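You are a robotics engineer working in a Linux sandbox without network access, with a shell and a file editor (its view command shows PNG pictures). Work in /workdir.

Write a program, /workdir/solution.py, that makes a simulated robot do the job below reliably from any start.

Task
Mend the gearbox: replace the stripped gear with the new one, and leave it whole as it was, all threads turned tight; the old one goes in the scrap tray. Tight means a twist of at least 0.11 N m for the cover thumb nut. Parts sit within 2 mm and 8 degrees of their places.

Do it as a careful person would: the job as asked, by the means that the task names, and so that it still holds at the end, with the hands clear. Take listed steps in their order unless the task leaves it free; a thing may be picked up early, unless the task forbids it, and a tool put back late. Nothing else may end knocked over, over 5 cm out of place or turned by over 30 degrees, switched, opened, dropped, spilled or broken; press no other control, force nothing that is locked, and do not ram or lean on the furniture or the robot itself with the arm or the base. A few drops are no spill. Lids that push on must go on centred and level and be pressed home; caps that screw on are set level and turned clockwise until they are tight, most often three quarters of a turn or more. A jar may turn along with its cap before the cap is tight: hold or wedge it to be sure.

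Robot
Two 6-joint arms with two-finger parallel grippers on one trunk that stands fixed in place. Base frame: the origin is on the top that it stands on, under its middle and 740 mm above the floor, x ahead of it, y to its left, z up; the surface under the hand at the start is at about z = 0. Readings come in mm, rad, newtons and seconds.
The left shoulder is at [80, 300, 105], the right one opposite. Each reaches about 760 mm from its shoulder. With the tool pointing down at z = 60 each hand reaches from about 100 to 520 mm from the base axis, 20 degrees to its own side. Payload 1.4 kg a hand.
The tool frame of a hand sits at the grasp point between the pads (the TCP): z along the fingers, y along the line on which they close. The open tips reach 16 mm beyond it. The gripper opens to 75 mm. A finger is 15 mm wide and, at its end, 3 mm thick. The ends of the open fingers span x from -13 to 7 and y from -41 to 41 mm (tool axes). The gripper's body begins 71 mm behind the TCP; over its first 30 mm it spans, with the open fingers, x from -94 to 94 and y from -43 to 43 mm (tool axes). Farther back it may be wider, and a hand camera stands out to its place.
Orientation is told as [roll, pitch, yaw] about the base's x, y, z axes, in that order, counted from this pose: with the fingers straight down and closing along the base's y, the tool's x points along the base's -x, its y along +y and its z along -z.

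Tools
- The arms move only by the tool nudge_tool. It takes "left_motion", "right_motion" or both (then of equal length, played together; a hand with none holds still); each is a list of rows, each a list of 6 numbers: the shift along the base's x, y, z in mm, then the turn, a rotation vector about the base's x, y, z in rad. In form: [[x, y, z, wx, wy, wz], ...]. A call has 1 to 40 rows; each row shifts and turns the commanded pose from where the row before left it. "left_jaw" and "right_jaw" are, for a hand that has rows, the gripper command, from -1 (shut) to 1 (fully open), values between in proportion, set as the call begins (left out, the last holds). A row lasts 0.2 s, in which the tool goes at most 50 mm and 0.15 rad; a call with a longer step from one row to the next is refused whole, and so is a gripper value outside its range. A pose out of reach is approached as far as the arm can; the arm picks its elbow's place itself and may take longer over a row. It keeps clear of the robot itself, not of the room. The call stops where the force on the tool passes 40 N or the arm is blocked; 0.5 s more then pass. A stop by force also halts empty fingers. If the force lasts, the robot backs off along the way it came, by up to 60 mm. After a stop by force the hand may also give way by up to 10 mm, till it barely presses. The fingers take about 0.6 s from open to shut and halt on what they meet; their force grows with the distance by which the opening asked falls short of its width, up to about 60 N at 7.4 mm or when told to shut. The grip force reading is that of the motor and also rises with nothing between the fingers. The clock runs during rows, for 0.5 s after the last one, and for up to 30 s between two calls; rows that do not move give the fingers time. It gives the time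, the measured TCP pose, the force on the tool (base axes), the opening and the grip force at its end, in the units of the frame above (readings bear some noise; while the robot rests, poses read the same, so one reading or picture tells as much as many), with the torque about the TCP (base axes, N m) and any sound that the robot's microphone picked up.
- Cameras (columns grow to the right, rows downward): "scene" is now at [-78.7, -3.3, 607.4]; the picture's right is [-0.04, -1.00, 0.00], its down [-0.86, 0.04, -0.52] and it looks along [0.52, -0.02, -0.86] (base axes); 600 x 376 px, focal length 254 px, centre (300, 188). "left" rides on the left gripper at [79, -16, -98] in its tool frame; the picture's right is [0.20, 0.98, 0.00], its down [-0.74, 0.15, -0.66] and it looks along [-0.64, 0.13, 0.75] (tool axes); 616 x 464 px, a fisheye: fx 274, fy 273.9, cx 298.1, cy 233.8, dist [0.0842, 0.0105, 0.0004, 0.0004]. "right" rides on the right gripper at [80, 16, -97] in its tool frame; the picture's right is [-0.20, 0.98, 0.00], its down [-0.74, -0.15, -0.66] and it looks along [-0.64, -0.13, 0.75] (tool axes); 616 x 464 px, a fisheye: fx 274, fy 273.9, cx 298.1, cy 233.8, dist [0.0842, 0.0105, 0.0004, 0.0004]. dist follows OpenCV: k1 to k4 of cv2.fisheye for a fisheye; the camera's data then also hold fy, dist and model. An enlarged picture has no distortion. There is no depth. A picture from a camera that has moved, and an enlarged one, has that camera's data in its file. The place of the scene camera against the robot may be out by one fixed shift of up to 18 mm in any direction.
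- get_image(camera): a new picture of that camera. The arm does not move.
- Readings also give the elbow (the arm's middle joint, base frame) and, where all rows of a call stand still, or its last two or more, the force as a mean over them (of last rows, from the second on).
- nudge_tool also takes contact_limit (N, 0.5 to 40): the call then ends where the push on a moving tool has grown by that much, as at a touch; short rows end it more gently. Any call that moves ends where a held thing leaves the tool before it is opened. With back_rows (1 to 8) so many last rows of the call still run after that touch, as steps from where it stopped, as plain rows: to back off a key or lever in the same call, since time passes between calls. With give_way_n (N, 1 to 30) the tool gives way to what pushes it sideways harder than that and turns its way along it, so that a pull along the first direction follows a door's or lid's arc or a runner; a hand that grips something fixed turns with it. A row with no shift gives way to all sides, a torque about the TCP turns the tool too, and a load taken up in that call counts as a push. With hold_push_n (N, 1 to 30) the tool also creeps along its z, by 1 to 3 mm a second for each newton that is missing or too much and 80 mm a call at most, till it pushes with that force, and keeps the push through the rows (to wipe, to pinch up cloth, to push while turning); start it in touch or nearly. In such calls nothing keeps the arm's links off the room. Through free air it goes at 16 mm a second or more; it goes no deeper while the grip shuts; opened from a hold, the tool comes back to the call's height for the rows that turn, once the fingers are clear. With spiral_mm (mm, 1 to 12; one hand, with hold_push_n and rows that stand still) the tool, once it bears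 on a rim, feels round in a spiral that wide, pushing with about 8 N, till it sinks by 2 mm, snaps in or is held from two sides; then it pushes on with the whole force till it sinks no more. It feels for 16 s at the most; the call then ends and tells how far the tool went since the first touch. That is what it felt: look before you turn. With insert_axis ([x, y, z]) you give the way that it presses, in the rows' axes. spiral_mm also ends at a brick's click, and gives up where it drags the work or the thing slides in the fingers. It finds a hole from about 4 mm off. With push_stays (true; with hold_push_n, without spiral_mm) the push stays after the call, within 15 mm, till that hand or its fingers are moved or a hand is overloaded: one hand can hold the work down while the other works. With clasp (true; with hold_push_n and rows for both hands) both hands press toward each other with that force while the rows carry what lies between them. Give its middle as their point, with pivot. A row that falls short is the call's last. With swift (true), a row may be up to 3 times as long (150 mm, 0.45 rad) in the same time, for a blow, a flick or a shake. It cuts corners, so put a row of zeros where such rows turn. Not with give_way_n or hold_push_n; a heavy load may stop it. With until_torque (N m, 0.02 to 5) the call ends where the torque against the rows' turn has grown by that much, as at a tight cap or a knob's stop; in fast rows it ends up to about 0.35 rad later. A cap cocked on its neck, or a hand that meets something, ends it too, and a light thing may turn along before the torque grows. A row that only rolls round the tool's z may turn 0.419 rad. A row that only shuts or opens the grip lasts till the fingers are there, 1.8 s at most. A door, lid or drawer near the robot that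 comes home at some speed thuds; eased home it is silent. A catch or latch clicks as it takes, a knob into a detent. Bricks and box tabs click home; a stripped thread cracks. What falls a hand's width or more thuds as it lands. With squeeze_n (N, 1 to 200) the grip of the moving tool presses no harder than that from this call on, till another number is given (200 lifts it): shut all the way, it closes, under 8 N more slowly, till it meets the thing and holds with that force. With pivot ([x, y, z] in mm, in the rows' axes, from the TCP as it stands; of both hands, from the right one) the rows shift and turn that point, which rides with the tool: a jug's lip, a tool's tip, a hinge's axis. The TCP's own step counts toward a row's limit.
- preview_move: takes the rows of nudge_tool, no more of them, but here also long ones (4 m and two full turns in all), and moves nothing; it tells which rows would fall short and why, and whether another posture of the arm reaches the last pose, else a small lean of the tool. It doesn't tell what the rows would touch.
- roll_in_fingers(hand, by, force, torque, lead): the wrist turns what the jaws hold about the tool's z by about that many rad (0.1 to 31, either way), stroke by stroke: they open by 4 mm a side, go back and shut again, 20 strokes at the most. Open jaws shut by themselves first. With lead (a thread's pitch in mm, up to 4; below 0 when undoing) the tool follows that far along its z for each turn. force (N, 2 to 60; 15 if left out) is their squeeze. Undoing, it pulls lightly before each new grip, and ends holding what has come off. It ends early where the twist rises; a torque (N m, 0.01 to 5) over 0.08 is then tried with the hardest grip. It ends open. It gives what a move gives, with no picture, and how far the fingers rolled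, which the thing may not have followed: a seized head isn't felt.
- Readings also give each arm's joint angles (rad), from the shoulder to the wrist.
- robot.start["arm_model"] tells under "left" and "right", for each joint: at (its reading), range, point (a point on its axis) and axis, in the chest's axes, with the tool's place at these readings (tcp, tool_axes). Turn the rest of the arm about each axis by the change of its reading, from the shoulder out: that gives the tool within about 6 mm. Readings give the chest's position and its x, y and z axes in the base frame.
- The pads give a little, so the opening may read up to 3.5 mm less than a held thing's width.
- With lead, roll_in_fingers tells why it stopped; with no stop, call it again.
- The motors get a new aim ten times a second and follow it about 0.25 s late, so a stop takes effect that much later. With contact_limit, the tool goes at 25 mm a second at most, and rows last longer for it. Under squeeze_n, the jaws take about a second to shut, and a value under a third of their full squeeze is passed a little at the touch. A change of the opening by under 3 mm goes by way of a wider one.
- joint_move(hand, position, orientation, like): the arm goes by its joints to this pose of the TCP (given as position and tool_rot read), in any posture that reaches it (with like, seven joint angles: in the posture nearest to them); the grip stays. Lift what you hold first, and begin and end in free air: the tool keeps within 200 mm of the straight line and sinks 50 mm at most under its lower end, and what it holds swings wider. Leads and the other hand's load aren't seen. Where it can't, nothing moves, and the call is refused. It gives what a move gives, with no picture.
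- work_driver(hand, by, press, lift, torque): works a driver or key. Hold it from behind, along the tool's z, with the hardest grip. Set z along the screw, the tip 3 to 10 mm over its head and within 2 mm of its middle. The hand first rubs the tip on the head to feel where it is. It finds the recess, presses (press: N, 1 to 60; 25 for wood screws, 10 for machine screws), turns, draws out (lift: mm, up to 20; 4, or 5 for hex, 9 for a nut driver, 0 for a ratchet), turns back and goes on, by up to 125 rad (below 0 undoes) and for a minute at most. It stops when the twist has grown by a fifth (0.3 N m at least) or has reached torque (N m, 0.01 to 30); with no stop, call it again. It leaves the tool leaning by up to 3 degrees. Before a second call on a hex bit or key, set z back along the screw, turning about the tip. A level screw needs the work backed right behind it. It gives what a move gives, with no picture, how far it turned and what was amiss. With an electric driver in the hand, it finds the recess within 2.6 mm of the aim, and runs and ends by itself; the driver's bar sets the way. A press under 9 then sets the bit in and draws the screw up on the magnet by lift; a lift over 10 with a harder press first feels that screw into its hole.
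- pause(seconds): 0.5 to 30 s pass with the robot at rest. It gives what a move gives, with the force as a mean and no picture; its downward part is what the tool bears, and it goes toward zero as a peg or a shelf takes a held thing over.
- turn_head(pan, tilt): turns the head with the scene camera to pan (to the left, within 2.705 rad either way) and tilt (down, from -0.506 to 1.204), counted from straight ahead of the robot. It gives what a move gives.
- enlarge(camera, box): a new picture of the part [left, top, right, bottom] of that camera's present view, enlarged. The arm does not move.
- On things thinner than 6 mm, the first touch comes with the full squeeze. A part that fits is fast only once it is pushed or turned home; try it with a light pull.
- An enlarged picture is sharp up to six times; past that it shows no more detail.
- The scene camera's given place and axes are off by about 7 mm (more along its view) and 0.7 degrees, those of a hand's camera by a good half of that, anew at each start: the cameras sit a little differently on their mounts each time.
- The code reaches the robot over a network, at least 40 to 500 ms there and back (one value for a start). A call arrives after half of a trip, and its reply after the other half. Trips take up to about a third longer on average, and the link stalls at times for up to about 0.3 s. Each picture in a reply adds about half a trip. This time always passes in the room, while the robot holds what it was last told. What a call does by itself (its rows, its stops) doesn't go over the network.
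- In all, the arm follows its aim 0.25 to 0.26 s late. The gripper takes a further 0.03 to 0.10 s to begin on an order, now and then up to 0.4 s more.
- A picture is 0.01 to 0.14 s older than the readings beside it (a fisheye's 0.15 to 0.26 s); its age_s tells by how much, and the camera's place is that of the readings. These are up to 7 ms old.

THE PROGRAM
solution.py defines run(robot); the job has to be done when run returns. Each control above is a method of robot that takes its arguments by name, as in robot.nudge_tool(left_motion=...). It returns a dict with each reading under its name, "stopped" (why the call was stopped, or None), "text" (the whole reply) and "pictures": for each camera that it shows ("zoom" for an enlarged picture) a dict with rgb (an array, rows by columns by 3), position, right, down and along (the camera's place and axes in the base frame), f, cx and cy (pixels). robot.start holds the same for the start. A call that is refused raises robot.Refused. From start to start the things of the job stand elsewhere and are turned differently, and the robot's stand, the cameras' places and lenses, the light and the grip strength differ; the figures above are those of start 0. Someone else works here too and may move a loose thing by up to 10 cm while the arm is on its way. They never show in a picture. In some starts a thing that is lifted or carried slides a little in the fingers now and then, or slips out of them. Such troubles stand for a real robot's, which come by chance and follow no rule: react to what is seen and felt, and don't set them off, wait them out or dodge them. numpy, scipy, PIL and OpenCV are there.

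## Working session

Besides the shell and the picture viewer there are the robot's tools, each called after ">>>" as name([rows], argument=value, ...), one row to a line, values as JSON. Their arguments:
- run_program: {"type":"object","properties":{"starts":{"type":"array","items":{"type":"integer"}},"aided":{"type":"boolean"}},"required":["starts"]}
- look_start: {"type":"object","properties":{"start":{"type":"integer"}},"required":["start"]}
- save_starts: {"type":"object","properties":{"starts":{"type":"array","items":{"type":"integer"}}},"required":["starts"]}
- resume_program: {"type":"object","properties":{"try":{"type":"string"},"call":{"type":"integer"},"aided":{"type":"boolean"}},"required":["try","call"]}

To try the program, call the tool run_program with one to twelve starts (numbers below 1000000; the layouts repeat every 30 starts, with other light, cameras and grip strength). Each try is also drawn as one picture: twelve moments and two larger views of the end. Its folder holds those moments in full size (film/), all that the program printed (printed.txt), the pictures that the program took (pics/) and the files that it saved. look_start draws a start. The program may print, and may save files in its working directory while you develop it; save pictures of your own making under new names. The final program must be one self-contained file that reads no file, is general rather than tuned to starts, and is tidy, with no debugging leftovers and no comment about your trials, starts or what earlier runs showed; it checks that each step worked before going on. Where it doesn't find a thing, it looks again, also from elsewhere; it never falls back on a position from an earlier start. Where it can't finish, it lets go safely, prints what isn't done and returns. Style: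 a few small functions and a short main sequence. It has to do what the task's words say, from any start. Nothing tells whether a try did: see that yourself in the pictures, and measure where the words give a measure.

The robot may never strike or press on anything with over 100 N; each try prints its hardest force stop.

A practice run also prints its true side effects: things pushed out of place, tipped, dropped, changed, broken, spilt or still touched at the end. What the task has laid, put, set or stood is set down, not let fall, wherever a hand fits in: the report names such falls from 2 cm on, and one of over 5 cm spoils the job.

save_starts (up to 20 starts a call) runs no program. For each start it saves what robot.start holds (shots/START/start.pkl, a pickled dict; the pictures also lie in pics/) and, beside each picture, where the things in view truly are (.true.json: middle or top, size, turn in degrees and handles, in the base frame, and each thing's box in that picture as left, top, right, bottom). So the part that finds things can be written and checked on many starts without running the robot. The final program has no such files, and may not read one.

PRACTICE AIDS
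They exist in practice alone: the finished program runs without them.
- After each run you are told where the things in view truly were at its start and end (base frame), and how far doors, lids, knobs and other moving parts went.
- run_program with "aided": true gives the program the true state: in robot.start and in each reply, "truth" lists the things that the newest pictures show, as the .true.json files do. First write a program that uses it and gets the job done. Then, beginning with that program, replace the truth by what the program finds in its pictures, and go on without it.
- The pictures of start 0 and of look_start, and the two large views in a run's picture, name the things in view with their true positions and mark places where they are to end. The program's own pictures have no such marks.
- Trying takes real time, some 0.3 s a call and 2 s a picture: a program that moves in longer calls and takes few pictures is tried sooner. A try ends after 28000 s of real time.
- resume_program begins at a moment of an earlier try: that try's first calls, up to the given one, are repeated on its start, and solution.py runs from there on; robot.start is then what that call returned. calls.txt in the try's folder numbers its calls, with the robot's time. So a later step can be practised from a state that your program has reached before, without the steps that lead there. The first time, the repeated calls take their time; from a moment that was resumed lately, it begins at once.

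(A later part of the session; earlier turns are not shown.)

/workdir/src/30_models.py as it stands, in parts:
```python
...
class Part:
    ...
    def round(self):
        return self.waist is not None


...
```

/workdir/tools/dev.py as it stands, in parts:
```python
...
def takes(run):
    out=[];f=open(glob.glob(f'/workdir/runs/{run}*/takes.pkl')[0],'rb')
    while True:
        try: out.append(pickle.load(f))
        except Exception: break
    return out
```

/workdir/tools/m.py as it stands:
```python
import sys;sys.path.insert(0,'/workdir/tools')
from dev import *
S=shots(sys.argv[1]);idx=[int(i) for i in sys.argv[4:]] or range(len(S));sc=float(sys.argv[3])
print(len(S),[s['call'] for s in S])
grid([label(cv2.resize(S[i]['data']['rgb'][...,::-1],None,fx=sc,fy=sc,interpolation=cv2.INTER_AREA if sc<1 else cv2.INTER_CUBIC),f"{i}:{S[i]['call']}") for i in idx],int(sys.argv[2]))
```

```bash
            if t['name']=='gear cover' and s.G is None: s.G=np.array(t['centre'])*[1,1,0]
    def __getattr__(s,name):
        def call(**kw):
            r=getattr(s._r,name)(**kw);_CALLS[0]+=1
            if r.get('truth') is not None: s.truth=r['truth'];s.seen()
            std=('stopped','text','time_s','truth','pictures','chest position','chest axes','head pan, tilt','arm_model')
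            ex={k:v for k,v in r.items() if k not in std and not k.startswith(('left_','right_')) and 'joints allow' not in k}
            if name=='nudge_tool' and (ex or r['stopped']): note('   !!',r['stopped'],ex)
            s.last=r
            return r
        return call
_NAMES={'thumb nut':'cover thumb nut','cover':'gear cover','output gear':'steel output gear'}
def truth(b,part):
    s=_SPY[0];n=part if isinstance(part,str) else _NAMES.get(part.name,part.name)
    if s.G is None: return ''
    return 'TRUE '+' '.join(f"{(np.array(t['centre'])-s.G).astype(int)}t{t['tilt']}" for t in s.truth or [] if t['name']==n and 'centre' in t and 'tilt' in t)
def deg(e): return np.r_[e[:3],np.degrees(e[3:])]
def state(a,tag=''):
    T=a.tool;note(tag,'t',a.reply['time_s'],'p',T[:3,3],'rpy',np.degrees(Rotation.from_matrix(T[:3,:3]@DOWN).as_euler('xyz')).round(1),'F',a.force,'T',a.torque,'gap',a.gap)
_SHOTS=open('shots.pkl','wb')
_picture=Arm.picture
def _logged_picture(a,*args,**kw):
    p=_picture(a,*args,**kw);d=dict(list(_SPY[0].last['pictures'].values())[-1]);d['rgb']=cv2.imencode('.png',np.asarray(d['rgb'],np.uint8))[1]
    _pickle.dump(dict(call=_CALLS[0],data=d,hand=a.hand,tool=a.tool,camera=a.camera,gap=a.gap,q=a.q,bench=a.bench,truth=_SPY[0].truth,G=_SPY[0].G,cast=Picture.cast,load=a.load and (a.load.name,a.load.held)),_SHOTS);_SHOTS.flush()
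    return p
Arm.picture=_logged_picture
def _parts(b): return [*b.nuts,b.cover,b.output,b.old,b.new]
def checkpoint(b,tag=''):
    import zlib
    a=b.arm;d={k:v for k,v in a.__dict__.items() if k not in('robot','lens','load','reply')}
    P=[{k:getattr(p,k) for k in('fitted','place','held','gap')} for p in _parts(b)]
    load=_parts(b).index(a.load) if a.load else None
    open(f'cp{_CALLS[0]}.pkl','wb').write(zlib.compress(_pickle.dumps((_CALLS[0],d,P,load,b.chart.__dict__,Picture.cast,_SPY[0].G))));note('CHECKPOINT',tag,'t',a.reply['time_s'],'real',_time.strftime('%H:%M:%S'))
def blank(robot):
    b=Bench.__new__(Bench);init=Arm.__init__;Arm.__init__=lambda s,r,h:None;b.__init__(robot);Arm.__init__=init
    a=b.arm;a.robot=robot;a.hand='right';a.load=None;return b
def _lens(robot):
    return Picture(dict(rgb=np.zeros((464,616,3)),right=X,down=Y,along=Z,position=0*X,f=274.,fy=273.9,cx=298.1,cy=233.8,dist=np.array([0.0842,0.0105,0.0004,0.0004]),model='fisheye'))
def restore(robot,blob):
    import base64,zlib
    n,d,P,load,chart,Picture.cast,_SPY[0].G=_pickle.loads(zlib.decompress(base64.b64decode(blob)));_CALLS[0]=n
    b=blank(robot);a=b.arm;a.__dict__.update(d);b.chart.__dict__.update(chart);a.lens=_lens(robot)
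    for p,v in zip(_parts(b),P): p.__dict__.update(v)
    a.load=None if load is None else _parts(b)[load];a.take(robot.start)
    return b
_TAKES=open('takes.pkl','wb')
_command=Arm.command
def _logged_command(a,*args,**kw):
    try: return _command(a,*args,**kw)
    finally: _pickle.dump(dict(call=_CALLS[0],t=a.reply['time_s'],q=a.q,lead=a.lead,F=a.force,T=a.torque,J=a.chain(a.q)[1],tool=a.tool,gap=a.gap,stopped=a.reply['stopped'],goal=args[0][-1]),_TAKES);_TAKES.flush()
Arm.command=_logged_command
def guarded(f):
    def run(robot):
        try: f(Spy(robot))
        except Exception: note(_tb.format_exc()[-900:])
        note('END t',_SPY[0].last['time_s'],'real',_time.strftime('%H:%M:%S'))
    return run
E
cat > build.sh <<'E'
#!/bin/bash
# usage: build.sh [checkpoint.pkl]
cat src/[1-7]*.py tools/devrun.py > solution.py
if [ -n "$1" ]; then echo "BLOB='$(base64 -w0 $1)'" >> solution.py; else echo "BLOB=None" >> solution.py; fi
cat exp.py >> solution.py
python3 -c "import ast;ast.parse(open('solution.py').read())"
python3 -m pyflakes solution.py 2>/dev/null | head
E
cat > exp.py <<'E'
@guarded
def run(robot):
    note('real',_time.strftime('%H:%M:%S'))
    b=Bench(robot);a=b.arm;b.find_gearbox();b.survey();checkpoint(b,'lock')
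    for yaw in (0.3,ALONG):
        b.travel(grasp((0,0,CRUISE),yaw));b.look();b.survey()
    note('tray',b.chart.tray(),truth(b,'scrap tray'))
    for i in range(3):
        try:
            b.fetch(b.new);checkpoint(b,'held');b.gauge()
            b.travel(grasp((0,0,CRUISE+5)));b.look();b.gauge()
            b.park(b.new);checkpoint(b,'parked')
        except Trouble as e:
            note('TROUBLE',e,truth(b,b.new));a.load=None
E
./build.sh; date
```

```text
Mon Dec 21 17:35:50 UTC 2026
```

>>> run_program(starts=[1,6,16,17], aided=true)

```text
start 1: the program ran to its end; ended at 151 s after 91 calls; force stops 0; side effects: none; picture: runs/017_start1/film.png
truly, at the start (base frame, mm): new gear middle [325.0, -281.0, 7.0], turned -87.0 degrees; gear cover middle [237.0, -208.0, 64.0], turned -90.0 degrees; cover thumb nut middle [237.0, -166.0, 87.0], turned -90.0 degrees; cover thumb nut middle [237.0, -250.0, 87.0], turned -90.0 degrees; scrap tray top [349.0, -167.0, 4.0], turned -25.0 degrees; white signal plug middle [315.0, 279.0, 5.0], turned -90.0 degrees; servo leaflet middle [535.0, -262.0, 133.0], turned -92.0 degrees; red signal plug middle [315.0, 325.0, 5.0], turned -90.0 degrees; white signal plug middle [315.0, 235.0, 5.0], turned -90.0 degrees; yellow signal plug middle [315.0, 189.0, 5.0], turned -90.0 degrees; wiring chart middle [546.0, 392.0, 133.0], turned -90.0 degrees; scrap tray middle [349.0, -167.0, 11.0], turned -25.0 degrees; yellow signal plug middle [315.0, 145.0, 5.0], turned -90.0 degrees; white signal lead middle [214.0, 257.0, 2.0]; yellow signal lead middle [214.0, 167.0, 2.0]; spare gear block middle [297.0, -48.0, 12.0], turned -90.0 degrees
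truly, at the end (base frame, mm): new gear middle [157.0, -223.0, 7.0], turned -88.0 degrees; steel output gear middle [237.0, -228.0, 73.0], turned -90.0 degrees; gear cover middle [237.0, -208.0, 64.0], turned -90.0 degrees; cover thumb nut middle [237.0, -166.0, 87.0], turned -90.0 degrees; cover thumb nut middle [237.0, -250.0, 87.0], turned -90.0 degrees; scrap tray top [349.0, -167.0, 4.0], turned -25.0 degrees; white signal plug middle [315.0, 279.0, 5.0], turned -90.0 degrees; red signal plug middle [315.0, 325.0, 5.0], turned -90.0 degrees; white signal plug middle [315.0, 235.0, 5.0], turned -90.0 degrees; yellow signal plug middle [315.0, 189.0, 5.0], turned -90.0 degrees; wiring chart middle [546.0, 392.0, 133.0], turned -90.0 degrees; yellow signal plug middle [315.0, 145.0, 5.0], turned -90.0 degrees; scrap tray middle [349.0, -167.0, 11.0], turned -25.0 degrees; white signal lead middle [214.0, 257.0, 2.0]; spare gear block middle [297.0, -48.0, 12.0], turned -90.0 degrees; yellow signal lead middle [214.0, 167.0, 2.0]

start 6: the program ran to its end; ended at 111 s after 46 calls; force stops 0; side effects: none; picture: runs/017_start6/film.png
truly, at the start (base frame, mm): new gear middle [433.0, 112.0, 7.0], turned -20.0 degrees; steel output gear middle [337.0, -128.0, 73.0], turned -90.0 degrees; gear cover middle [337.0, -108.0, 64.0], turned -90.0 degrees; cover thumb nut middle [337.0, -66.0, 87.0], turned -90.0 degrees; cover thumb nut middle [337.0, -150.0, 87.0], turned -90.0 degrees; scrap tray top [452.0, -164.0, 4.0], turned 15.0 degrees; yellow signal plug middle [415.0, 289.0, 5.0], turned -90.0 degrees; white signal plug middle [415.0, 335.0, 5.0], turned -90.0 degrees; yellow signal plug middle [415.0, 245.0, 5.0], turned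 -90.0 degrees; white signal plug middle [415.0, 379.0, 5.0], turned -90.0 degrees; yellow signal lead middle [314.0, 267.0, 2.0]; white signal lead middle [314.0, 357.0, 2.0]; red signal plug middle [415.0, 425.0, 5.0], turned -90.0 degrees; scrap tray middle [452.0, -164.0, 11.0], turned 15.0 degrees; spare gear block middle [397.0, 52.0, 12.0], turned -90.0 degrees; wiring chart middle [646.0, 492.0, 133.0], turned -90.0 degrees
truly, at the end (base frame, mm): new gear middle [433.0, 113.0, 7.0], turned -21.0 degrees; gear cover middle [337.0, -108.0, 64.0], turned -90.0 degrees; cover thumb nut middle [337.0, -66.0, 87.0], turned -90.0 degrees; cover thumb nut middle [337.0, -150.0, 87.0], turned -90.0 degrees; scrap tray top [452.0, -164.0, 4.0], turned 15.0 degrees; spare gear block middle [397.0, 52.0, 12.0], turned -90.0 degrees; yellow signal plug middle [415.0, 289.0, 5.0], turned -90.0 degrees; white signal plug middle [415.0, 335.0, 5.0], turned -90.0 degrees; yellow signal plug middle [415.0, 245.0, 5.0], turned -90.0 degrees; white signal plug middle [415.0, 379.0, 5.0], turned -90.0 degrees; yellow signal lead middle [314.0, 267.0, 2.0]; white signal lead middle [314.0, 357.0, 2.0]; red signal plug middle [415.0, 425.0, 5.0], turned -90.0 degrees; servo leaflet middle [633.0, -54.0, 133.0], turned -87.0 degrees; scrap tray middle [452.0, -164.0, 11.0], turned 15.0 degrees; wiring chart middle [646.0, 492.0, 133.0], turned -90.0 degrees

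start 16: the program ran to its end; ended at 170 s after 112 calls; force stops 0; side effects: none; picture: runs/017_start16/film.png
truly, at the start (base frame, mm): new gear middle [262.0, -71.0, 10.0], turned -34.0 degrees; gear cover middle [237.0, -158.0, 64.0], turned -90.0 degrees; cover thumb nut middle [237.0, -116.0, 87.0], turned -90.0 degrees; cover thumb nut middle [237.0, -200.0, 87.0], turned -90.0 degrees; scrap tray top [361.0, -123.0, 4.0], turned 50.0 degrees; white signal plug middle [315.0, 285.0, 5.0], turned -90.0 degrees; white signal plug middle [315.0, 329.0, 5.0], turned -90.0 degrees; yellow signal plug middle [315.0, 239.0, 5.0], turned -90.0 degrees; red signal plug middle [315.0, 375.0, 5.0], turned -90.0 degrees; yellow signal plug middle [315.0, 195.0, 5.0], turned -90.0 degrees; servo leaflet middle [536.0, -164.0, 133.0], turned -90.0 degrees; wiring chart middle [546.0, 442.0, 133.0], turned -90.0 degrees; scrap tray middle [361.0, -123.0, 11.0], turned 50.0 degrees; white signal lead middle [214.0, 307.0, 2.0]; yellow signal lead middle [214.0, 217.0, 2.0]; spare gear block middle [297.0, 2.0, 12.0], turned -90.0 degrees
truly, at the end (base frame, mm): new gear middle [157.0, -173.0, 7.0], turned -37.0 degrees; steel output gear middle [237.0, -178.0, 73.0], turned -90.0 degrees; gear cover middle [237.0, -158.0, 64.0], turned -90.0 degrees; cover thumb nut middle [237.0, -116.0, 87.0], turned -90.0 degrees; cover thumb nut middle [237.0, -200.0, 87.0], turned -90.0 degrees; scrap tray top [361.0, -123.0, 4.0], turned 50.0 degrees; white signal plug middle [315.0, 285.0, 5.0], turned -90.0 degrees; white signal plug middle [315.0, 329.0, 5.0], turned -90.0 degrees; yellow signal plug middle [315.0, 239.0, 5.0], turned -90.0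 degrees; red signal plug middle [315.0, 375.0, 5.0], turned -90.0 degrees; yellow signal plug middle [315.0, 195.0, 5.0], turned -90.0 degrees; wiring chart middle [546.0, 442.0, 133.0], turned -90.0 degrees; scrap tray middle [361.0, -123.0, 11.0], turned 50.0 degrees; white signal lead middle [214.0, 307.0, 2.0]; yellow signal lead middle [214.0, 217.0, 2.0]; spare gear block middle [297.0, 2.0, 12.0], turned -90.0 degrees

start 17: the program ran to its end; ended at 292 s after 137 calls; force stops 0; side effects: none; picture: runs/017_start17/film.png
truly, at the start (base frame, mm): new gear middle [339.0, -215.0, 7.0], turned 174.0 degrees; steel output gear middle [337.0, -128.0, 73.0], turned -90.0 degrees; gear cover middle [337.0, -108.0, 64.0], turned -90.0 degrees; cover thumb nut middle [337.0, -66.0, 87.0], turned -90.0 degrees; cover thumb nut middle [337.0, -150.0, 87.0], turned -90.0 degrees; scrap tray top [447.0, -146.0, 4.0], turned -25.0 degrees; yellow signal plug middle [415.0, 289.0, 5.0], turned -90.0 degrees; white signal plug middle [415.0, 335.0, 5.0], turned -90.0 degrees; yellow signal plug middle [415.0, 245.0, 5.0], turned -90.0 degrees; white signal plug middle [415.0, 379.0, 5.0], turned -90.0 degrees; yellow signal lead middle [314.0, 267.0, 2.0]; white signal lead middle [314.0, 357.0, 2.0]; red signal plug middle [415.0, 425.0, 5.0], turned -90.0 degrees; scrap tray middle [447.0, -146.0, 11.0], turned -25.0 degrees; spare gear block middle [397.0, 52.0, 12.0], turned -90.0 degrees; wiring chart middle [646.0, 492.0, 133.0], turned -90.0 degrees
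truly, at the end (base frame, mm): new gear middle [258.0, -123.0, 7.0], turned -109.0 degrees; steel output gear middle [337.0, -128.0, 73.0], turned -90.0 degrees; gear cover middle [337.0, -108.0, 64.0], turned -90.0 degrees; cover thumb nut middle [337.0, -66.0, 87.0], turned -90.0 degrees; cover thumb nut middle [337.0, -150.0, 87.0], turned -90.0 degrees; scrap tray top [447.0, -146.0, 4.0], turned -25.0 degrees; yellow signal plug middle [415.0, 289.0, 5.0], turned -90.0 degrees; white signal plug middle [415.0, 335.0, 5.0], turned -90.0 degrees; yellow signal plug middle [415.0, 245.0, 5.0], turned -90.0 degrees; white signal plug middle [415.0, 379.0, 5.0], turned -90.0 degrees; yellow signal lead middle [314.0, 267.0, 2.0]; white signal lead middle [314.0, 357.0, 2.0]; red signal plug middle [415.0, 425.0, 5.0], turned -90.0 degrees; scrap tray middle [447.0, -146.0, 11.0], turned -25.0 degrees; spare gear block middle [397.0, 52.0, 12.0], turned -90.0 degrees; wiring chart middle [646.0, 492.0, 133.0], turned -90.0 degrees
```

```bash
cd /workdir; for s in 1 6; do echo == $s; cut -c1-230 runs/017_start$s/notes.txt; done
```

```text
== 1
[0] real 17:36:57
[3] calib 0.82 [ 82.82  17.72 -99.3 ]
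[3] lock (290, -270) 0.83 [-0.02 -0.02]
[5] calib 0.92 [ 83.12  17.7  -99.85]
[5] lock [ 242.91 -298.17] 0.91 [-0.02 -0.02]
[6] CHECKPOINT lock t 10.6 real 17:37:30
[8] look 0.87 [ 2.12 -3.17  0.3  -0.31  0.09 -0.25]
[11] look 0.85 [-0.57  0.24 -0.05 -0.2  -0.04 -0.04]
[12] tray [118.89  45.11   0.  ] TRUE [112  41  11]t0
[23] inspect new gear [ 88.76 -74.73   2.08] 1.0 0.18 [0.18 1.11 1.06 0.71 0.71 0.73 1.06 1.17 1.51 1.21 1.15 1.3  1.37 0.44] TRUE [ 88 -73   7]t0
[23] grip 0.0 [90.  0.] 49.57829265166488
[25] hover new gear [ 87.96 -74.64   4.37] by [-0.8   0.09  2.29  0.02  0.09  1.06] 0.07 TRUE [ 88 -73   7]t0
[31] touch True -3.07 [ 3.9 -0.1  3.6]
[33] closed 10.3 10.4
[34] CHECKPOINT held t 69.0 real 17:39:06
[35] gauge [ 0.48 -0.03 20.63] by [-0.1  -0.03 -0.19 -0.01  0.37  0.  ] 0.19 at [ 87.51 -74.7   25.5 ] TRUE [ 88 -73  31]t0
[37] look 0.87 [-0.52  0.39 -0.17 -0.04  0.05  0.08]
[38] gauge [ 0.59  0.   20.46] by [ 0.12  0.04 -0.18 -0.01  0.27  0.  ] 0.69 at [  0.66   2.22 112.28] TRUE [  1   3 119]t0
[43] set down new gear True [-80.29 -16.96   0.18] [-0.6  0.6  6.3]
[45] CHECKPOINT parked t 85.5 real 17:39:41
[45] grip 0.0 [90.  0.] 17.6841086563902
[47] hover new gear [-81.57 -18.61   4.04] by [-1.28 -1.66  3.85  0.33  0.05 -0.27] 0.09 TRUE [-81 -16   7]t0
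[53] touch True -1.33 [1.6 3.7 1.6]
[55] closed 10.6 10.4
[56] CHECKPOINT held t 101.5 real 17:40:06
[57] gauge [ 1.99  0.15 23.18] by [ 0.71  0.15 -0.01  0.01 -0.4   0.  ] 0.13 at [-79.72 -17.69  29.06] TRUE [-79 -15  34]t1
[59] look 0.88 [-0.46  0.25  0.18  0.   -0.06  0.19]
[60] gauge [ 1.94  0.2  23.05] by [-0.05  0.04 -0.13  0.   -0.05  0.  ] 0.55 at [  0.89   0.81 113.43] TRUE [  1   3 117]t1
[65] set down new gear True [-79.57 -15.64   2.75] [1.6 1.8 8.4]
[67] CHECKPOINT parked t 117.4 real 17:40:35
[67] grip 0.0 [90.  0.] 20.245444090862883
[69] hover new gear [-79.21 -16.32   4.34] by [ 0.36 -0.68  1.59  0.    0.09 -0.14] 0.05 TRUE [-78 -13   7]t0
[77] touch True -3.83 [2.2 1.7 3.3]
[79] closed 10.7 10.4
[80] CHECKPOINT held t 135.2 real 17:41:01
[81] gauge [ 0.98 -0.05 22.12] by [-0.7  -0.05 -0.19 -0.01  0.32  0.  ] 0.18 at [-78.81 -14.26  27.41] TRUE [-78 -12  34]t0
[83] look 0.87 [ 0.54 -0.77  0.25 -0.05  0.04 -0.13]
[84] gauge [ 1.04  0.05 21.93] by [ 0.07  0.1  -0.19 -0.01  0.17  0.  ] 0.71 at [  0.4   -0.38 111.93] TRUE [  1   0 118]t0
[89]    !! None {'right hand out of reach, approached as far as the arm can': "row 2 (row 2: the arm would meet the robot's body; short by 3.0 mm and 0.0 rad)"}
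[89] set down new gear True [-80.09 -16.78   2.38] [ 2.  -0.6  1.2]
[91] CHECKPOINT parked t 151.2 real 17:41:28
[91] END t 151.2 real 17:41:28
== 6
[0] real 17:36:57
[3] calib 0.94 [  78.9    13.73 -101.44]
[3] lock (290, -270) 0.0 [ 0.   -0.04]
[5] calib 0.83 [  79.07   13.76 -101.4 ]
[5] lock (290, -180) 0.78 [-0.01 -0.04]
[7] calib 0.92 [  79.11   13.82 -101.47]
[7] lock [ 339.53 -196.23] 0.89 [-0.01 -0.04]
[8] CHECKPOINT lock t 11.1 real 17:37:23
[10] look 0.82 [ 0.22 -2.26 -0.92 -0.12  0.58 -0.22]
[13] look 0.83 [-1.4  -0.81 -0.01 -0.11 -0.35  0.12]
[14] tray [118.62 -55.72   0.  ] TRUE [115 -56  11]t0
[19]    !! None {'right hand out of reach, approached as far as the arm can': 'row 7 (row 7: the arm would meet the other arm; short by 13.0 mm and 0.105 rad)'}
[20]    !! None {'right hand out of reach, approached as far as the arm can': 'row 2 (row 2: the arm would meet the other arm; short by 16.0 mm and 0.105 rad)'}
[20] TROUBLE the arm did not get where it was sent TRUE [ 96 220   7]t0
[26] inspect new gear [ 98.01 220.13   0.87] 2.0 0.17 [0.17 1.19 1.17 0.99 0.97 1.02 1.17 1.24 1.23 1.1  1.11 1.12 1.52 0.85] TRUE [ 96 220   7]t0
[26] grip 3.5 [75. 35.] 8.412185132418244
[29] hover new gear [ 97.91 220.02   3.21] by [-0.1  -0.12  2.34  0.18 -0.01 -0.33] 0.15 TRUE [ 96 220   7]t0
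[34] touch True 7.11 [-7.1 -6.8 -0.8]
[34] TROUBLE the fingertips did not find the bench beside the new gear TRUE [ 96 220   7]t0
[34] grip 3.5 [75. 35.] 10.757303007940202
[36] hover new gear [ 99.14 218.43   2.85] by [ 1.23 -1.59 -0.36 -0.77  0.08  0.07] 0.15 TRUE [ 96 220   7]t0
[43] touch True 6.06 [-2.4 -0.7  0.6]
[45] closed 0.0 10.4
[46] TROUBLE the fingers missed the new gear TRUE [ 96 221   7]t0
[46] END t 111.0 real 17:40:22
```

```bash
cd /workdir; for s in 16 17; do echo == $s; grep -v "CHECKP\|calib\|lock" runs/017_start$s/notes.txt | cut -c1-200 | head -48; done
```

```text
== 16
[0] real 17:36:57
[12] look 0.83 [ 0.68 -0.86 -0.1   0.02  0.11 -0.17]
[15] look 0.81 [-1.1  -1.43 -0.06 -0.32 -0.1  -0.1 ]
[16] tray [126.8  37.6   0. ] TRUE [124  35  11]t0
[21] inspect new gear [23.65 85.65  3.52] 4.0 0.24 [0.24 0.63 0.55 0.54 0.68 0.79 1.52 1.34 1.47 1.06 0.79 0.71 0.65 0.47] TRUE [25 87 10]t12
[21] grip 1.8 [ 90.   -11.67] 10.311382631957144
[23] hover new gear [25.22 81.24  8.86] by [ 1.58 -4.41  5.34 -0.48 -0.2   0.26] 0.2 TRUE [25 87 10]t12
[32] touch True -4.5 [-0.8  0.2  4.8]
[34] closed 10.4 10.4
[39] set down new gear True [-79.2  -15.87   2.91] [1.  2.9 5.7]
[41] grip 0.0 [90.  0.] 87.90751693126099
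[43] hover new gear [-79.93 -14.4    4.13] by [-0.74  1.47  1.23 -0.38  0.1   0.28] 0.04 TRUE [-80 -12   7]t0
[50] touch True -3.62 [-0.2 -0.3  2.3]
[52] closed 10.2 10.4
[54] gauge [-0.31  0.18 20.4 ] by [-0.39  0.18 -0.12 -0.02  0.01 -0.  ] 0.14 at [-80.81 -12.87  25.4 ] TRUE [-81 -11  32]t0
[56] look 0.81 [-0.57  0.41  0.23 -0.03 -0.11  0.2 ]
[57] gauge [-0.23  0.18 20.22] by [ 0.07 -0.01 -0.17 -0.02  0.1  -0.  ] 0.66 at [ -0.86   2.45 115.23] TRUE [ -1   3 121]t1
[62] set down new gear True [-79.21 -14.86   1.  ] [2.  1.7 4.7]
[64] grip 0.0 [90.  0.] 85.99817601901222
[66] hover new gear [-79.47 -16.62   4.48] by [-0.26 -1.76  3.48 -0.41  0.03  0.34] 0.06 TRUE [-79 -15   7]t0
[74] touch True -3.77 [1.4 0.5 6.2]
[76] closed 10.6 10.4
[78] gauge [ 1.3   0.01 22.59] by [-0.04  0.01 -0.16 -0.01  0.09 -0.  ] 0.16 at [-79.36 -15.97  25.7 ] TRUE [-79 -15  32]t1
[80] look 0.82 [ 0.04  0.3  -0.01  0.   -0.03 -0.  ]
[81] gauge [ 1.3   0.01 22.59] by [0. 0. 0. 0. 0. 0.] 0.83 at [  0.52   1.82 112.47] TRUE [  1   3 119]t1
[86] set down new gear True [-79.42 -15.13   0.16] [ 0.7 -0.6  9.1]
[88] grip 0.0 [90.  0.] 85.16221946473138
[90] hover new gear [-79.8  -16.97   4.75] by [-0.39 -1.84  4.58 -0.3   0.02  0.27] 0.07 TRUE [-79 -16   7]t0
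[97] touch True -4.15 [ 1.7 -0.9  5.2]
[99] closed 10.4 10.4
[101] gauge [-0.78  0.09 20.77] by [ 0.34  0.09 -0.15 -0.02  0.11 -0.  ] 0.15 at [-78.58 -15.29  25.69] TRUE [-78 -15  32]t0
[103] look 0.82 [ 0.27 -0.91 -0.1   0.04  0.14 -0.13]
[104] gauge [-0.69  0.11 20.59] by [ 0.09  0.02 -0.17 -0.02  0.11 -0.  ] 0.69 at [ -0.08   1.98 114.08] TRUE [  0   3 120]t1
[110] set down new gear True [-79.82 -15.92   0.4 ] [-0.5  1.1  6.7]
[112] END t 170.0 real 17:42:01
== 17
[0] real 17:36:57
[10] look 0.69 [-0.89  0.09 -1.02 -0.28 -0.25  0.09]
[13] look 0.77 [-0.54 -1.4  -0.33 -0.06  0.04 -0.33]
[14] tray [115.11 -36.44   0.  ] TRUE [110 -38  11]t0
[19] inspect new gear [   2.25 -111.54   15.52] 178.0 0.15 [0.56 1.32 0.8  0.71 0.7  0.73 1.22 1.36 1.59 1.09 1.   1.18 1.63 0.15] TRUE [   2 -107    7]t180
[19] grip 51.6 [345.  35.] 31.155417974468023
[21] hover new gear [   3.44 -108.38   14.75] by [ 1.19  3.15 -0.76 -0.41  0.6  -0.  ] 0.17 TRUE [   2 -107    7]t180
[27] touch True -0.86 [-0.8 -0.1  6.9]
[29] closed 24.3 24
[36] set down new gear True [-96.28 -55.32  13.47] [1.1 0.9 5.3]
[43] inspect new gear [-100.15  -61.56   17.37] 125.0 0.1 [1.02 0.3  0.18 0.18 0.45 0.1  0.12 0.3  0.98 1.87 1.86 1.82 0.85 1.01] TRUE [-103  -51    9]t125
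[43] grip 32.6 [130.52 -35.  ] inf
[45] hover new gear [-98.28 -57.52  16.28] by [ 1.87  4.04 -1.09  0.22  0.14 -2.43] 0.16 TRUE [-103  -51    9]t125
[51] touch True -0.17 [-0.2  2.4  5.5]
[53] closed 24.0 24
[59] set down new gear True [-79.58 -16.15   9.91] [-0.2  0.7  3.1]
[66] inspect new gear [-79.96 -20.51   0.2 ] 2.0 0.18 [0.18 1.12 1.06 0.74 0.74 0.75 1.06 1.15 1.44 1.2  1.13 1.28 1.37 0.41] TRUE [-80 -18   7]t0
[66] grip 0.0 [90.  0.] 85.20008216223022
[68] hover new gear [-79.28 -19.63   3.32] by [ 0.68  0.88  3.12 -0.93  0.03  0.56] 0.1 TRUE [-80 -18   7]t0
[76] touch True -3.5 [2.9 0.7 5. ]
[78] closed 10.2 10.4
[80] gauge [-0.37  0.   21.18] by [ 0.06  0.   -0.11 -0.01  0.1   0.  ] 0.16 at [-77.97 -18.91  25.58] TRUE [-79 -19  33]t0
[82] look 0.76 [-0.67  1.01  0.11  0.03 -0.02  0.23]
[83] gauge [-0.37  0.   21.18] by [0. 0. 0. 0. 0. 0.] 0.83 at [ -0.59   4.67 113.64] TRUE [  0   6 120]t1
[88] set down new gear True [-79.91 -15.89  -0.11] [1.  0.4 3.9]
[90] grip 0.0 [90.  0.] 84.88605178738207
[92] hover new gear [-78.84 -17.66   4.38] by [ 1.08 -1.77  4.5  -0.22  0.05 -0.14] 0.07 TRUE [-78 -18   7]t0
[99] touch True -3.71 [0.1 0.9 4.3]
[101] closed 10.6 10.4
[103] gauge [ 0.4   0.02 21.45] by [ 1.48  0.02 -0.05 -0.01 -0.11  0.  ] 0.15 at [-77.84 -17.61  25.1 ] TRUE [-78 -18  31]t0
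[105] look 0.78 [ 0.34 -0.38  0.28 -0.05  0.2   0.02]
[106] gauge [ 0.4   0.02 21.45] by [0. 0. 0. 0. 0. 0.] 0.83 at [  0.55   0.69 112.06] TRUE [  1   2 117]t0
[111] set down new gear True [-79.77 -16.     0.56] [ 0.5 -0.3  3. ]
[113] grip 0.0 [90.  0.] 85.55869293035508
[115] hover new gear [-80.25 -17.43   4.13] by [-0.49 -1.44  3.57 -0.25  0.13  0.25] 0.06 TRUE [-80 -18   7]t0
[122] touch True -3.22 [ 0.5 -1.6  4. ]
[124] closed 10.5 10.4
[126] gauge [ 1.06  0.05 22.16] by [ 0.42  0.05 -0.12 -0.01  0.07  0.  ] 0.16 at [-81.25 -17.79  23.51] TRUE [-81 -18  29]t1
[128] look 0.75 [-0.58 -0.12 -0.46 -0.1  -0.04 -0.02]
[129] gauge [ 1.06  0.05 22.16] by [0. 0. 0. 0. 0. 0.] 0.82 at [  1.08   0.1  113.29] TRUE [  1   1 119]t0
[135] set down new gear True [-78.09 -15.21  -0.17] [1.3 5.6 6.2]
[137] END t 292.2 real 17:45:17
```

```bash
cd /workdir; cat > tools/t.py <<'E'
import sys;sys.path.insert(0,'/workdir/tools')
from dev import *
lo,hi=int(sys.argv[2]),int(sys.argv[3]);last=None
for t in takes(sys.argv[1]):
    if lo<=t['call']<=hi:
        print(t['call'],t['t'],'p',t['tool'][:3,3].round(1),'dq',np.degrees(t['q']-last['q']) if last else '','miss',np.degrees(t['goal']-t['q']),'lead',np.degrees(t['lead']),'F',t['F'])
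    last=t
E
python3 tools/t.py 017_start6 15 43 | cut -c1-230;  python3 tools/t.py 017_start1 46 55| cut -c1-230; python3 tools/m.py 017_start17 4 0.5 18 19 20 21 9 10 11 12
```

```text
15 26.4 p [-88.1  52.3 127.5] dq [10.45 -2.66  3.19 -0.89 -0.64 55.32] miss [ 0.06 -0.04 -0.19  0.11  0.27  0.25] lead [ 0.18 -0.53  0.32 -0.3   0.27  0.36] F [6.3 6.3 3.4]
17 31.3 p [-95.5 247.8 133.2] dq [ 15.76  22.27 -35.47  -6.56  -7.21 -27.33] miss [ 0.11  0.77 -0.21  0.38 -0.16 -0.14] lead [ 0.2   0.22  0.24 -0.1  -0.15 -0.1 ] F [1.8 3.5 2.2]
19 35.0 p [-160.7  273.9  133. ] dq [ 9.8   1.25 -2.23  0.43 14.1  39.22] miss [ 3.95  5.95 -9.78  7.17  5.05 16.29] lead [0. 0. 0. 0. 0. 0.] F [3.  6.9 4.8]
20 36.2 p [-162.6  273.5  130.7] dq [ 0.2   0.32 -0.09  0.3  -0.02 -0.01] miss [ 3.75  5.64 -9.7   6.88  5.07 16.3 ] lead [0. 0. 0. 0. 0. 0.] F [ 0.7 -0.9  0.7]
21 39.6 p [-88.3  54.9 121.3] dq [-25.11 -22.83  37.96   5.28  -6.01 -10.71] miss [-0.6  -1.04 -0.37  0.66 -0.6  -0.92] lead [-0.35 -0.64  0.42  0.28 -0.37 -0.46] F [2.6 3.7 1.4]
22 40.9 p [-88.3  53.7 127.1] dq [-0.28 -1.11 -0.01  0.13 -0.42 -0.74] miss [-0.32  0.07 -0.36  0.53 -0.18 -0.18] lead [-0.49 -0.52 -0.63  0.43 -0.44 -0.51] F [-1.6  0.5 -2.2]
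24 45.7 p [ 83.6  79.3 131.9] dq [-16.22  19.68 -30.72  -0.91 -16.39 -58.72] miss [-0.05  1.47 -1.57  0.68 -0.13 -0.55] lead [-0.01  0.78 -0.87 -0.04 -0.12 -0.47] F [-1.7 -1.8 -0.2]
27 70.0 p [ 96.2 213.9  44.7] dq [  9.     9.46   7.67 -35.3   -1.09  27.28] miss [ 0.09 -0.83 -0.27  0.43  0.22 -0.34] lead [ 0.21 -0.1   0.27 -0.11  0.24 -0.07] F [5.5 5.4 0.6]
28 71.3 p [ 95.6 214.   49.4] dq [ 0.11 -0.62  0.11  0.19  0.11 -0.47] miss [-0.02 -0.21 -0.37  0.24  0.12  0.13] lead [ 0.31 -0.7  -0.71  0.54  0.41 -0.33] F [ 0.6  0.  -2.8]
30 73.3 p [ 96.6 211.3  47.2] dq [-0.27 -0.73  1.92 -1.56  0.07  0.17] miss [ 0.24  0.52 -0.83  0.34  0.04 -0.05] lead [-0.09 -0.18 -0.15 -0.14  0.38  0.37] F [6.1 6.2 0.7]
31 74.4 p [ 95.8 213.7  45.5] dq [ 0.28  0.18  0.11 -0.47  0.09 -0.14] miss [-0.04  0.41 -0.38  0.18 -0.04  0.09] lead [ 0.19  0.64 -0.56 -0.12  0.34 -0.12] F [-1.3 -0.8 -0.4]
32 75.6 p [ 97.1 212.8  45.9] dq [-0.22 -0.05  0.05 -0.1  -0.2  -0.01] miss [ 0.18  0.45 -0.42  0.27  0.16  0.1 ] lead [-0.09  0.95 -0.84  0.44 -0.13  0.31] F [2.3 3.1 1.1]
33 77.3 p [ 95.1 213.4  31. ] dq [ 0.31  0.03  3.39 -3.62  0.43  0.4 ] miss [-0.1   0.88 -1.19  0.81 -0.26 -0.27] lead [ 0.26  1.19 -0.42  0.21  0.17  0.26] F [-7.4 -8.3 -1.8]
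34 78.5 p [ 97.1 211.3  31.9] dq [-0.34  0.12 -0.46  0.59 -0.25 -0.53] miss [ 0.24  0.77 -0.69  0.17 -0.    0.26] lead [-0.09  1.32 -1.14  0.55 -0.35 -0.16] F [-7.1 -6.8 -0.8]
35 95.8 p [ 96.7 211.6  52.6] dq [-0.03  0.16 -5.24  5.74 -0.12  0.06] miss [ 0.22 -0.06 -0.4   0.05  0.1   0.16] lead [ 0.26  0.29  0.05 -0.33  0.12  0.2 ] F [-7.6 -5.8 -2.6]
37 97.9 p [ 96.9 212.4  49.7] dq [ 0.06 -0.04  0.83 -1.05 -0.02 -0.2 ] miss [-0.05  0.08  0.63 -0.79  0.01  0.17] lead [-0.02  0.5   0.88 -0.92 -0.08 -0.21] F [2.1 1.9 1.8]
38 99.1 p [ 96.2 210.9  41.2] dq [-0.03 -0.03  1.9  -1.67  0.14  0.25] miss [-0.02  0.18 -0.7   0.25 -0.13 -0.07] lead [-0.19  0.63  0.25 -0.47 -0.13  0.23] F [-3.3 -2.7 -0.2]
39 100.2 p [ 96.6 211.5  42.5] dq [-0.02  0.09 -0.43  0.27 -0.16 -0.23] miss [-0.01  0.09 -0.28 -0.03  0.03  0.16] lead [-0.01  0.74 -0.49  0.22 -0.15 -0.16] F [-5.8 -4.6 -1.7]
40 101.8 p [ 97.4 213.9  34.6] dq [ 0.13  0.23  1.61 -2.47  0.08  0.34] miss [-0.11  0.32  0.73 -0.64 -0.04 -0.17] lead [-0.01  0.78  0.97 -0.84  0.19  0.3 ] F [ 0.4 -0.2  1.6]
41 103.0 p [ 97.3 210.9  31.7] dq [-0.23  0.02  0.47  0.07 -0.18 -0.4 ] miss [ 0.11  0.17 -0.36  0.05  0.14  0.23] lead [-0.22  0.72  0.09  0.43 -0.14 -0.19] F [4.7 6.1 2.5]
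42 104.2 p [ 96.  213.1  29.3] dq [ 0.29  0.01  0.6  -0.91  0.21  0.38] miss [-0.18  0.25 -0.55  0.46 -0.07 -0.14] lead [ 0.15  0.8  -0.13  0.08  0.28  0.28] F [1.  0.4 0.6]
43 105.3 p [ 99.9 212.8  30.4] dq [-0.28 -0.1   0.18 -0.76  0.   -0.35] miss [ 0.11  0.45 -0.33  0.72 -0.07  0.21] lead [-0.22  1.   -0.78  0.41 -0.42 -0.21] F [-2.4 -0.7  0.6]
46 79.0 p [-79.2 -14.3  29. ] dq [-0.23  1.13  2.83 -4.12  0.04  0.  ] miss [ 0.13  0.22 -0.08 -0.06 -0.24 -0.  ] lead [-0.24  0.71  0.39 -0.42 -0.52 -0.02] F [-1.1  0.6  2.8]
47 80.1 p [-79.3 -13.   25.9] dq [ 0.24  0.58  0.32 -0.91  0.    0.13] miss [-0.1  -0.15 -0.05  0.28 -0.25 -0.12] lead [ 0.23  0.4   0.4  -0.1  -0.6  -0.07] F [-0.2  0.6  2.3]
48 81.2 p [-78.9 -13.3  23.9] dq [-0.16  0.2   0.34 -0.54 -0.   -0.05] miss [ 0.07 -0.09  0.03  0.14 -0.25 -0.06] lead [-0.26  0.46  0.48 -0.24 -0.6  -0.48] F [-0.3  1.2  2. ]
49 82.4 p [-80.  -13.5  20.9] dq [ 0.18  0.5   0.4  -0.53 -0.19 -0.16] miss [-0.1  -0.32  0.05 -0.02 -0.06  0.11] lead [ 0.23  0.23  0.5  -0.4  -0.41 -0.25] F [-0.4 -0.2  2.4]
50 83.5 p [-79.5 -14.   21. ] dq [-0.21 -0.73  0.44 -0.36  0.09  0.26] miss [ 0.12  0.68  0.02 -0.34 -0.15 -0.14] lead [-0.21  0.2   0.47 -0.72 -0.5   0.28] F [-0.2 -0.3  2.3]
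51 84.8 p [-80.3 -13.   21.1] dq [ 0.43  0.94 -0.62  0.48 -0.01 -0.09] miss [-0.17 -0.21 -0.27  0.04 -0.15  0.1 ] lead [ 0.21  0.4  -0.64  0.41 -0.46  0.2 ] F [-0.4 -3.1 -1.1]
52 86.7 p [-81.  -12.3  21. ] dq [ 0.21  0.11 -0.06 -0.03 -0.05  0.33] miss [-0.21 -0.11  0.06  0.03  0.05 -0.33] lead [-0.    0.28 -0.58  0.43 -0.41 -0.13] F [-0.32 -1.58 -0.32]
53 88.7 p [-80.6 -13.   45.8] dq [-0.27 -2.41 -4.2   6.58  0.05 -0.27] miss [ 0.16  0.11 -0.14  0.05 -0.05  0.16] lead [-0.22 -0.47 -0.55  0.42 -0.04 -0.34] F [-0.8 -2.9 -3.5]
55 91.8 p [ -0.4   1.7 135.2] dq [-14.51   9.82 -28.71  18.02   0.09 -14.21] miss [-0.31  0.53 -0.04  0.19 -0.25 -0.46] lead [-0.23  0.29  0.41 -0.19 -0.25 -0.35] F [0.1 0.7 1.4]
31 [3, 5, 7, 8, 10, 11, 13, 14, 16, 18, 19, 21, 40, 42, 43, 45, 63, 65, 66, 68, 80, 82, 83, 92, 103, 105, 106, 115, 126, 128, 129]
```

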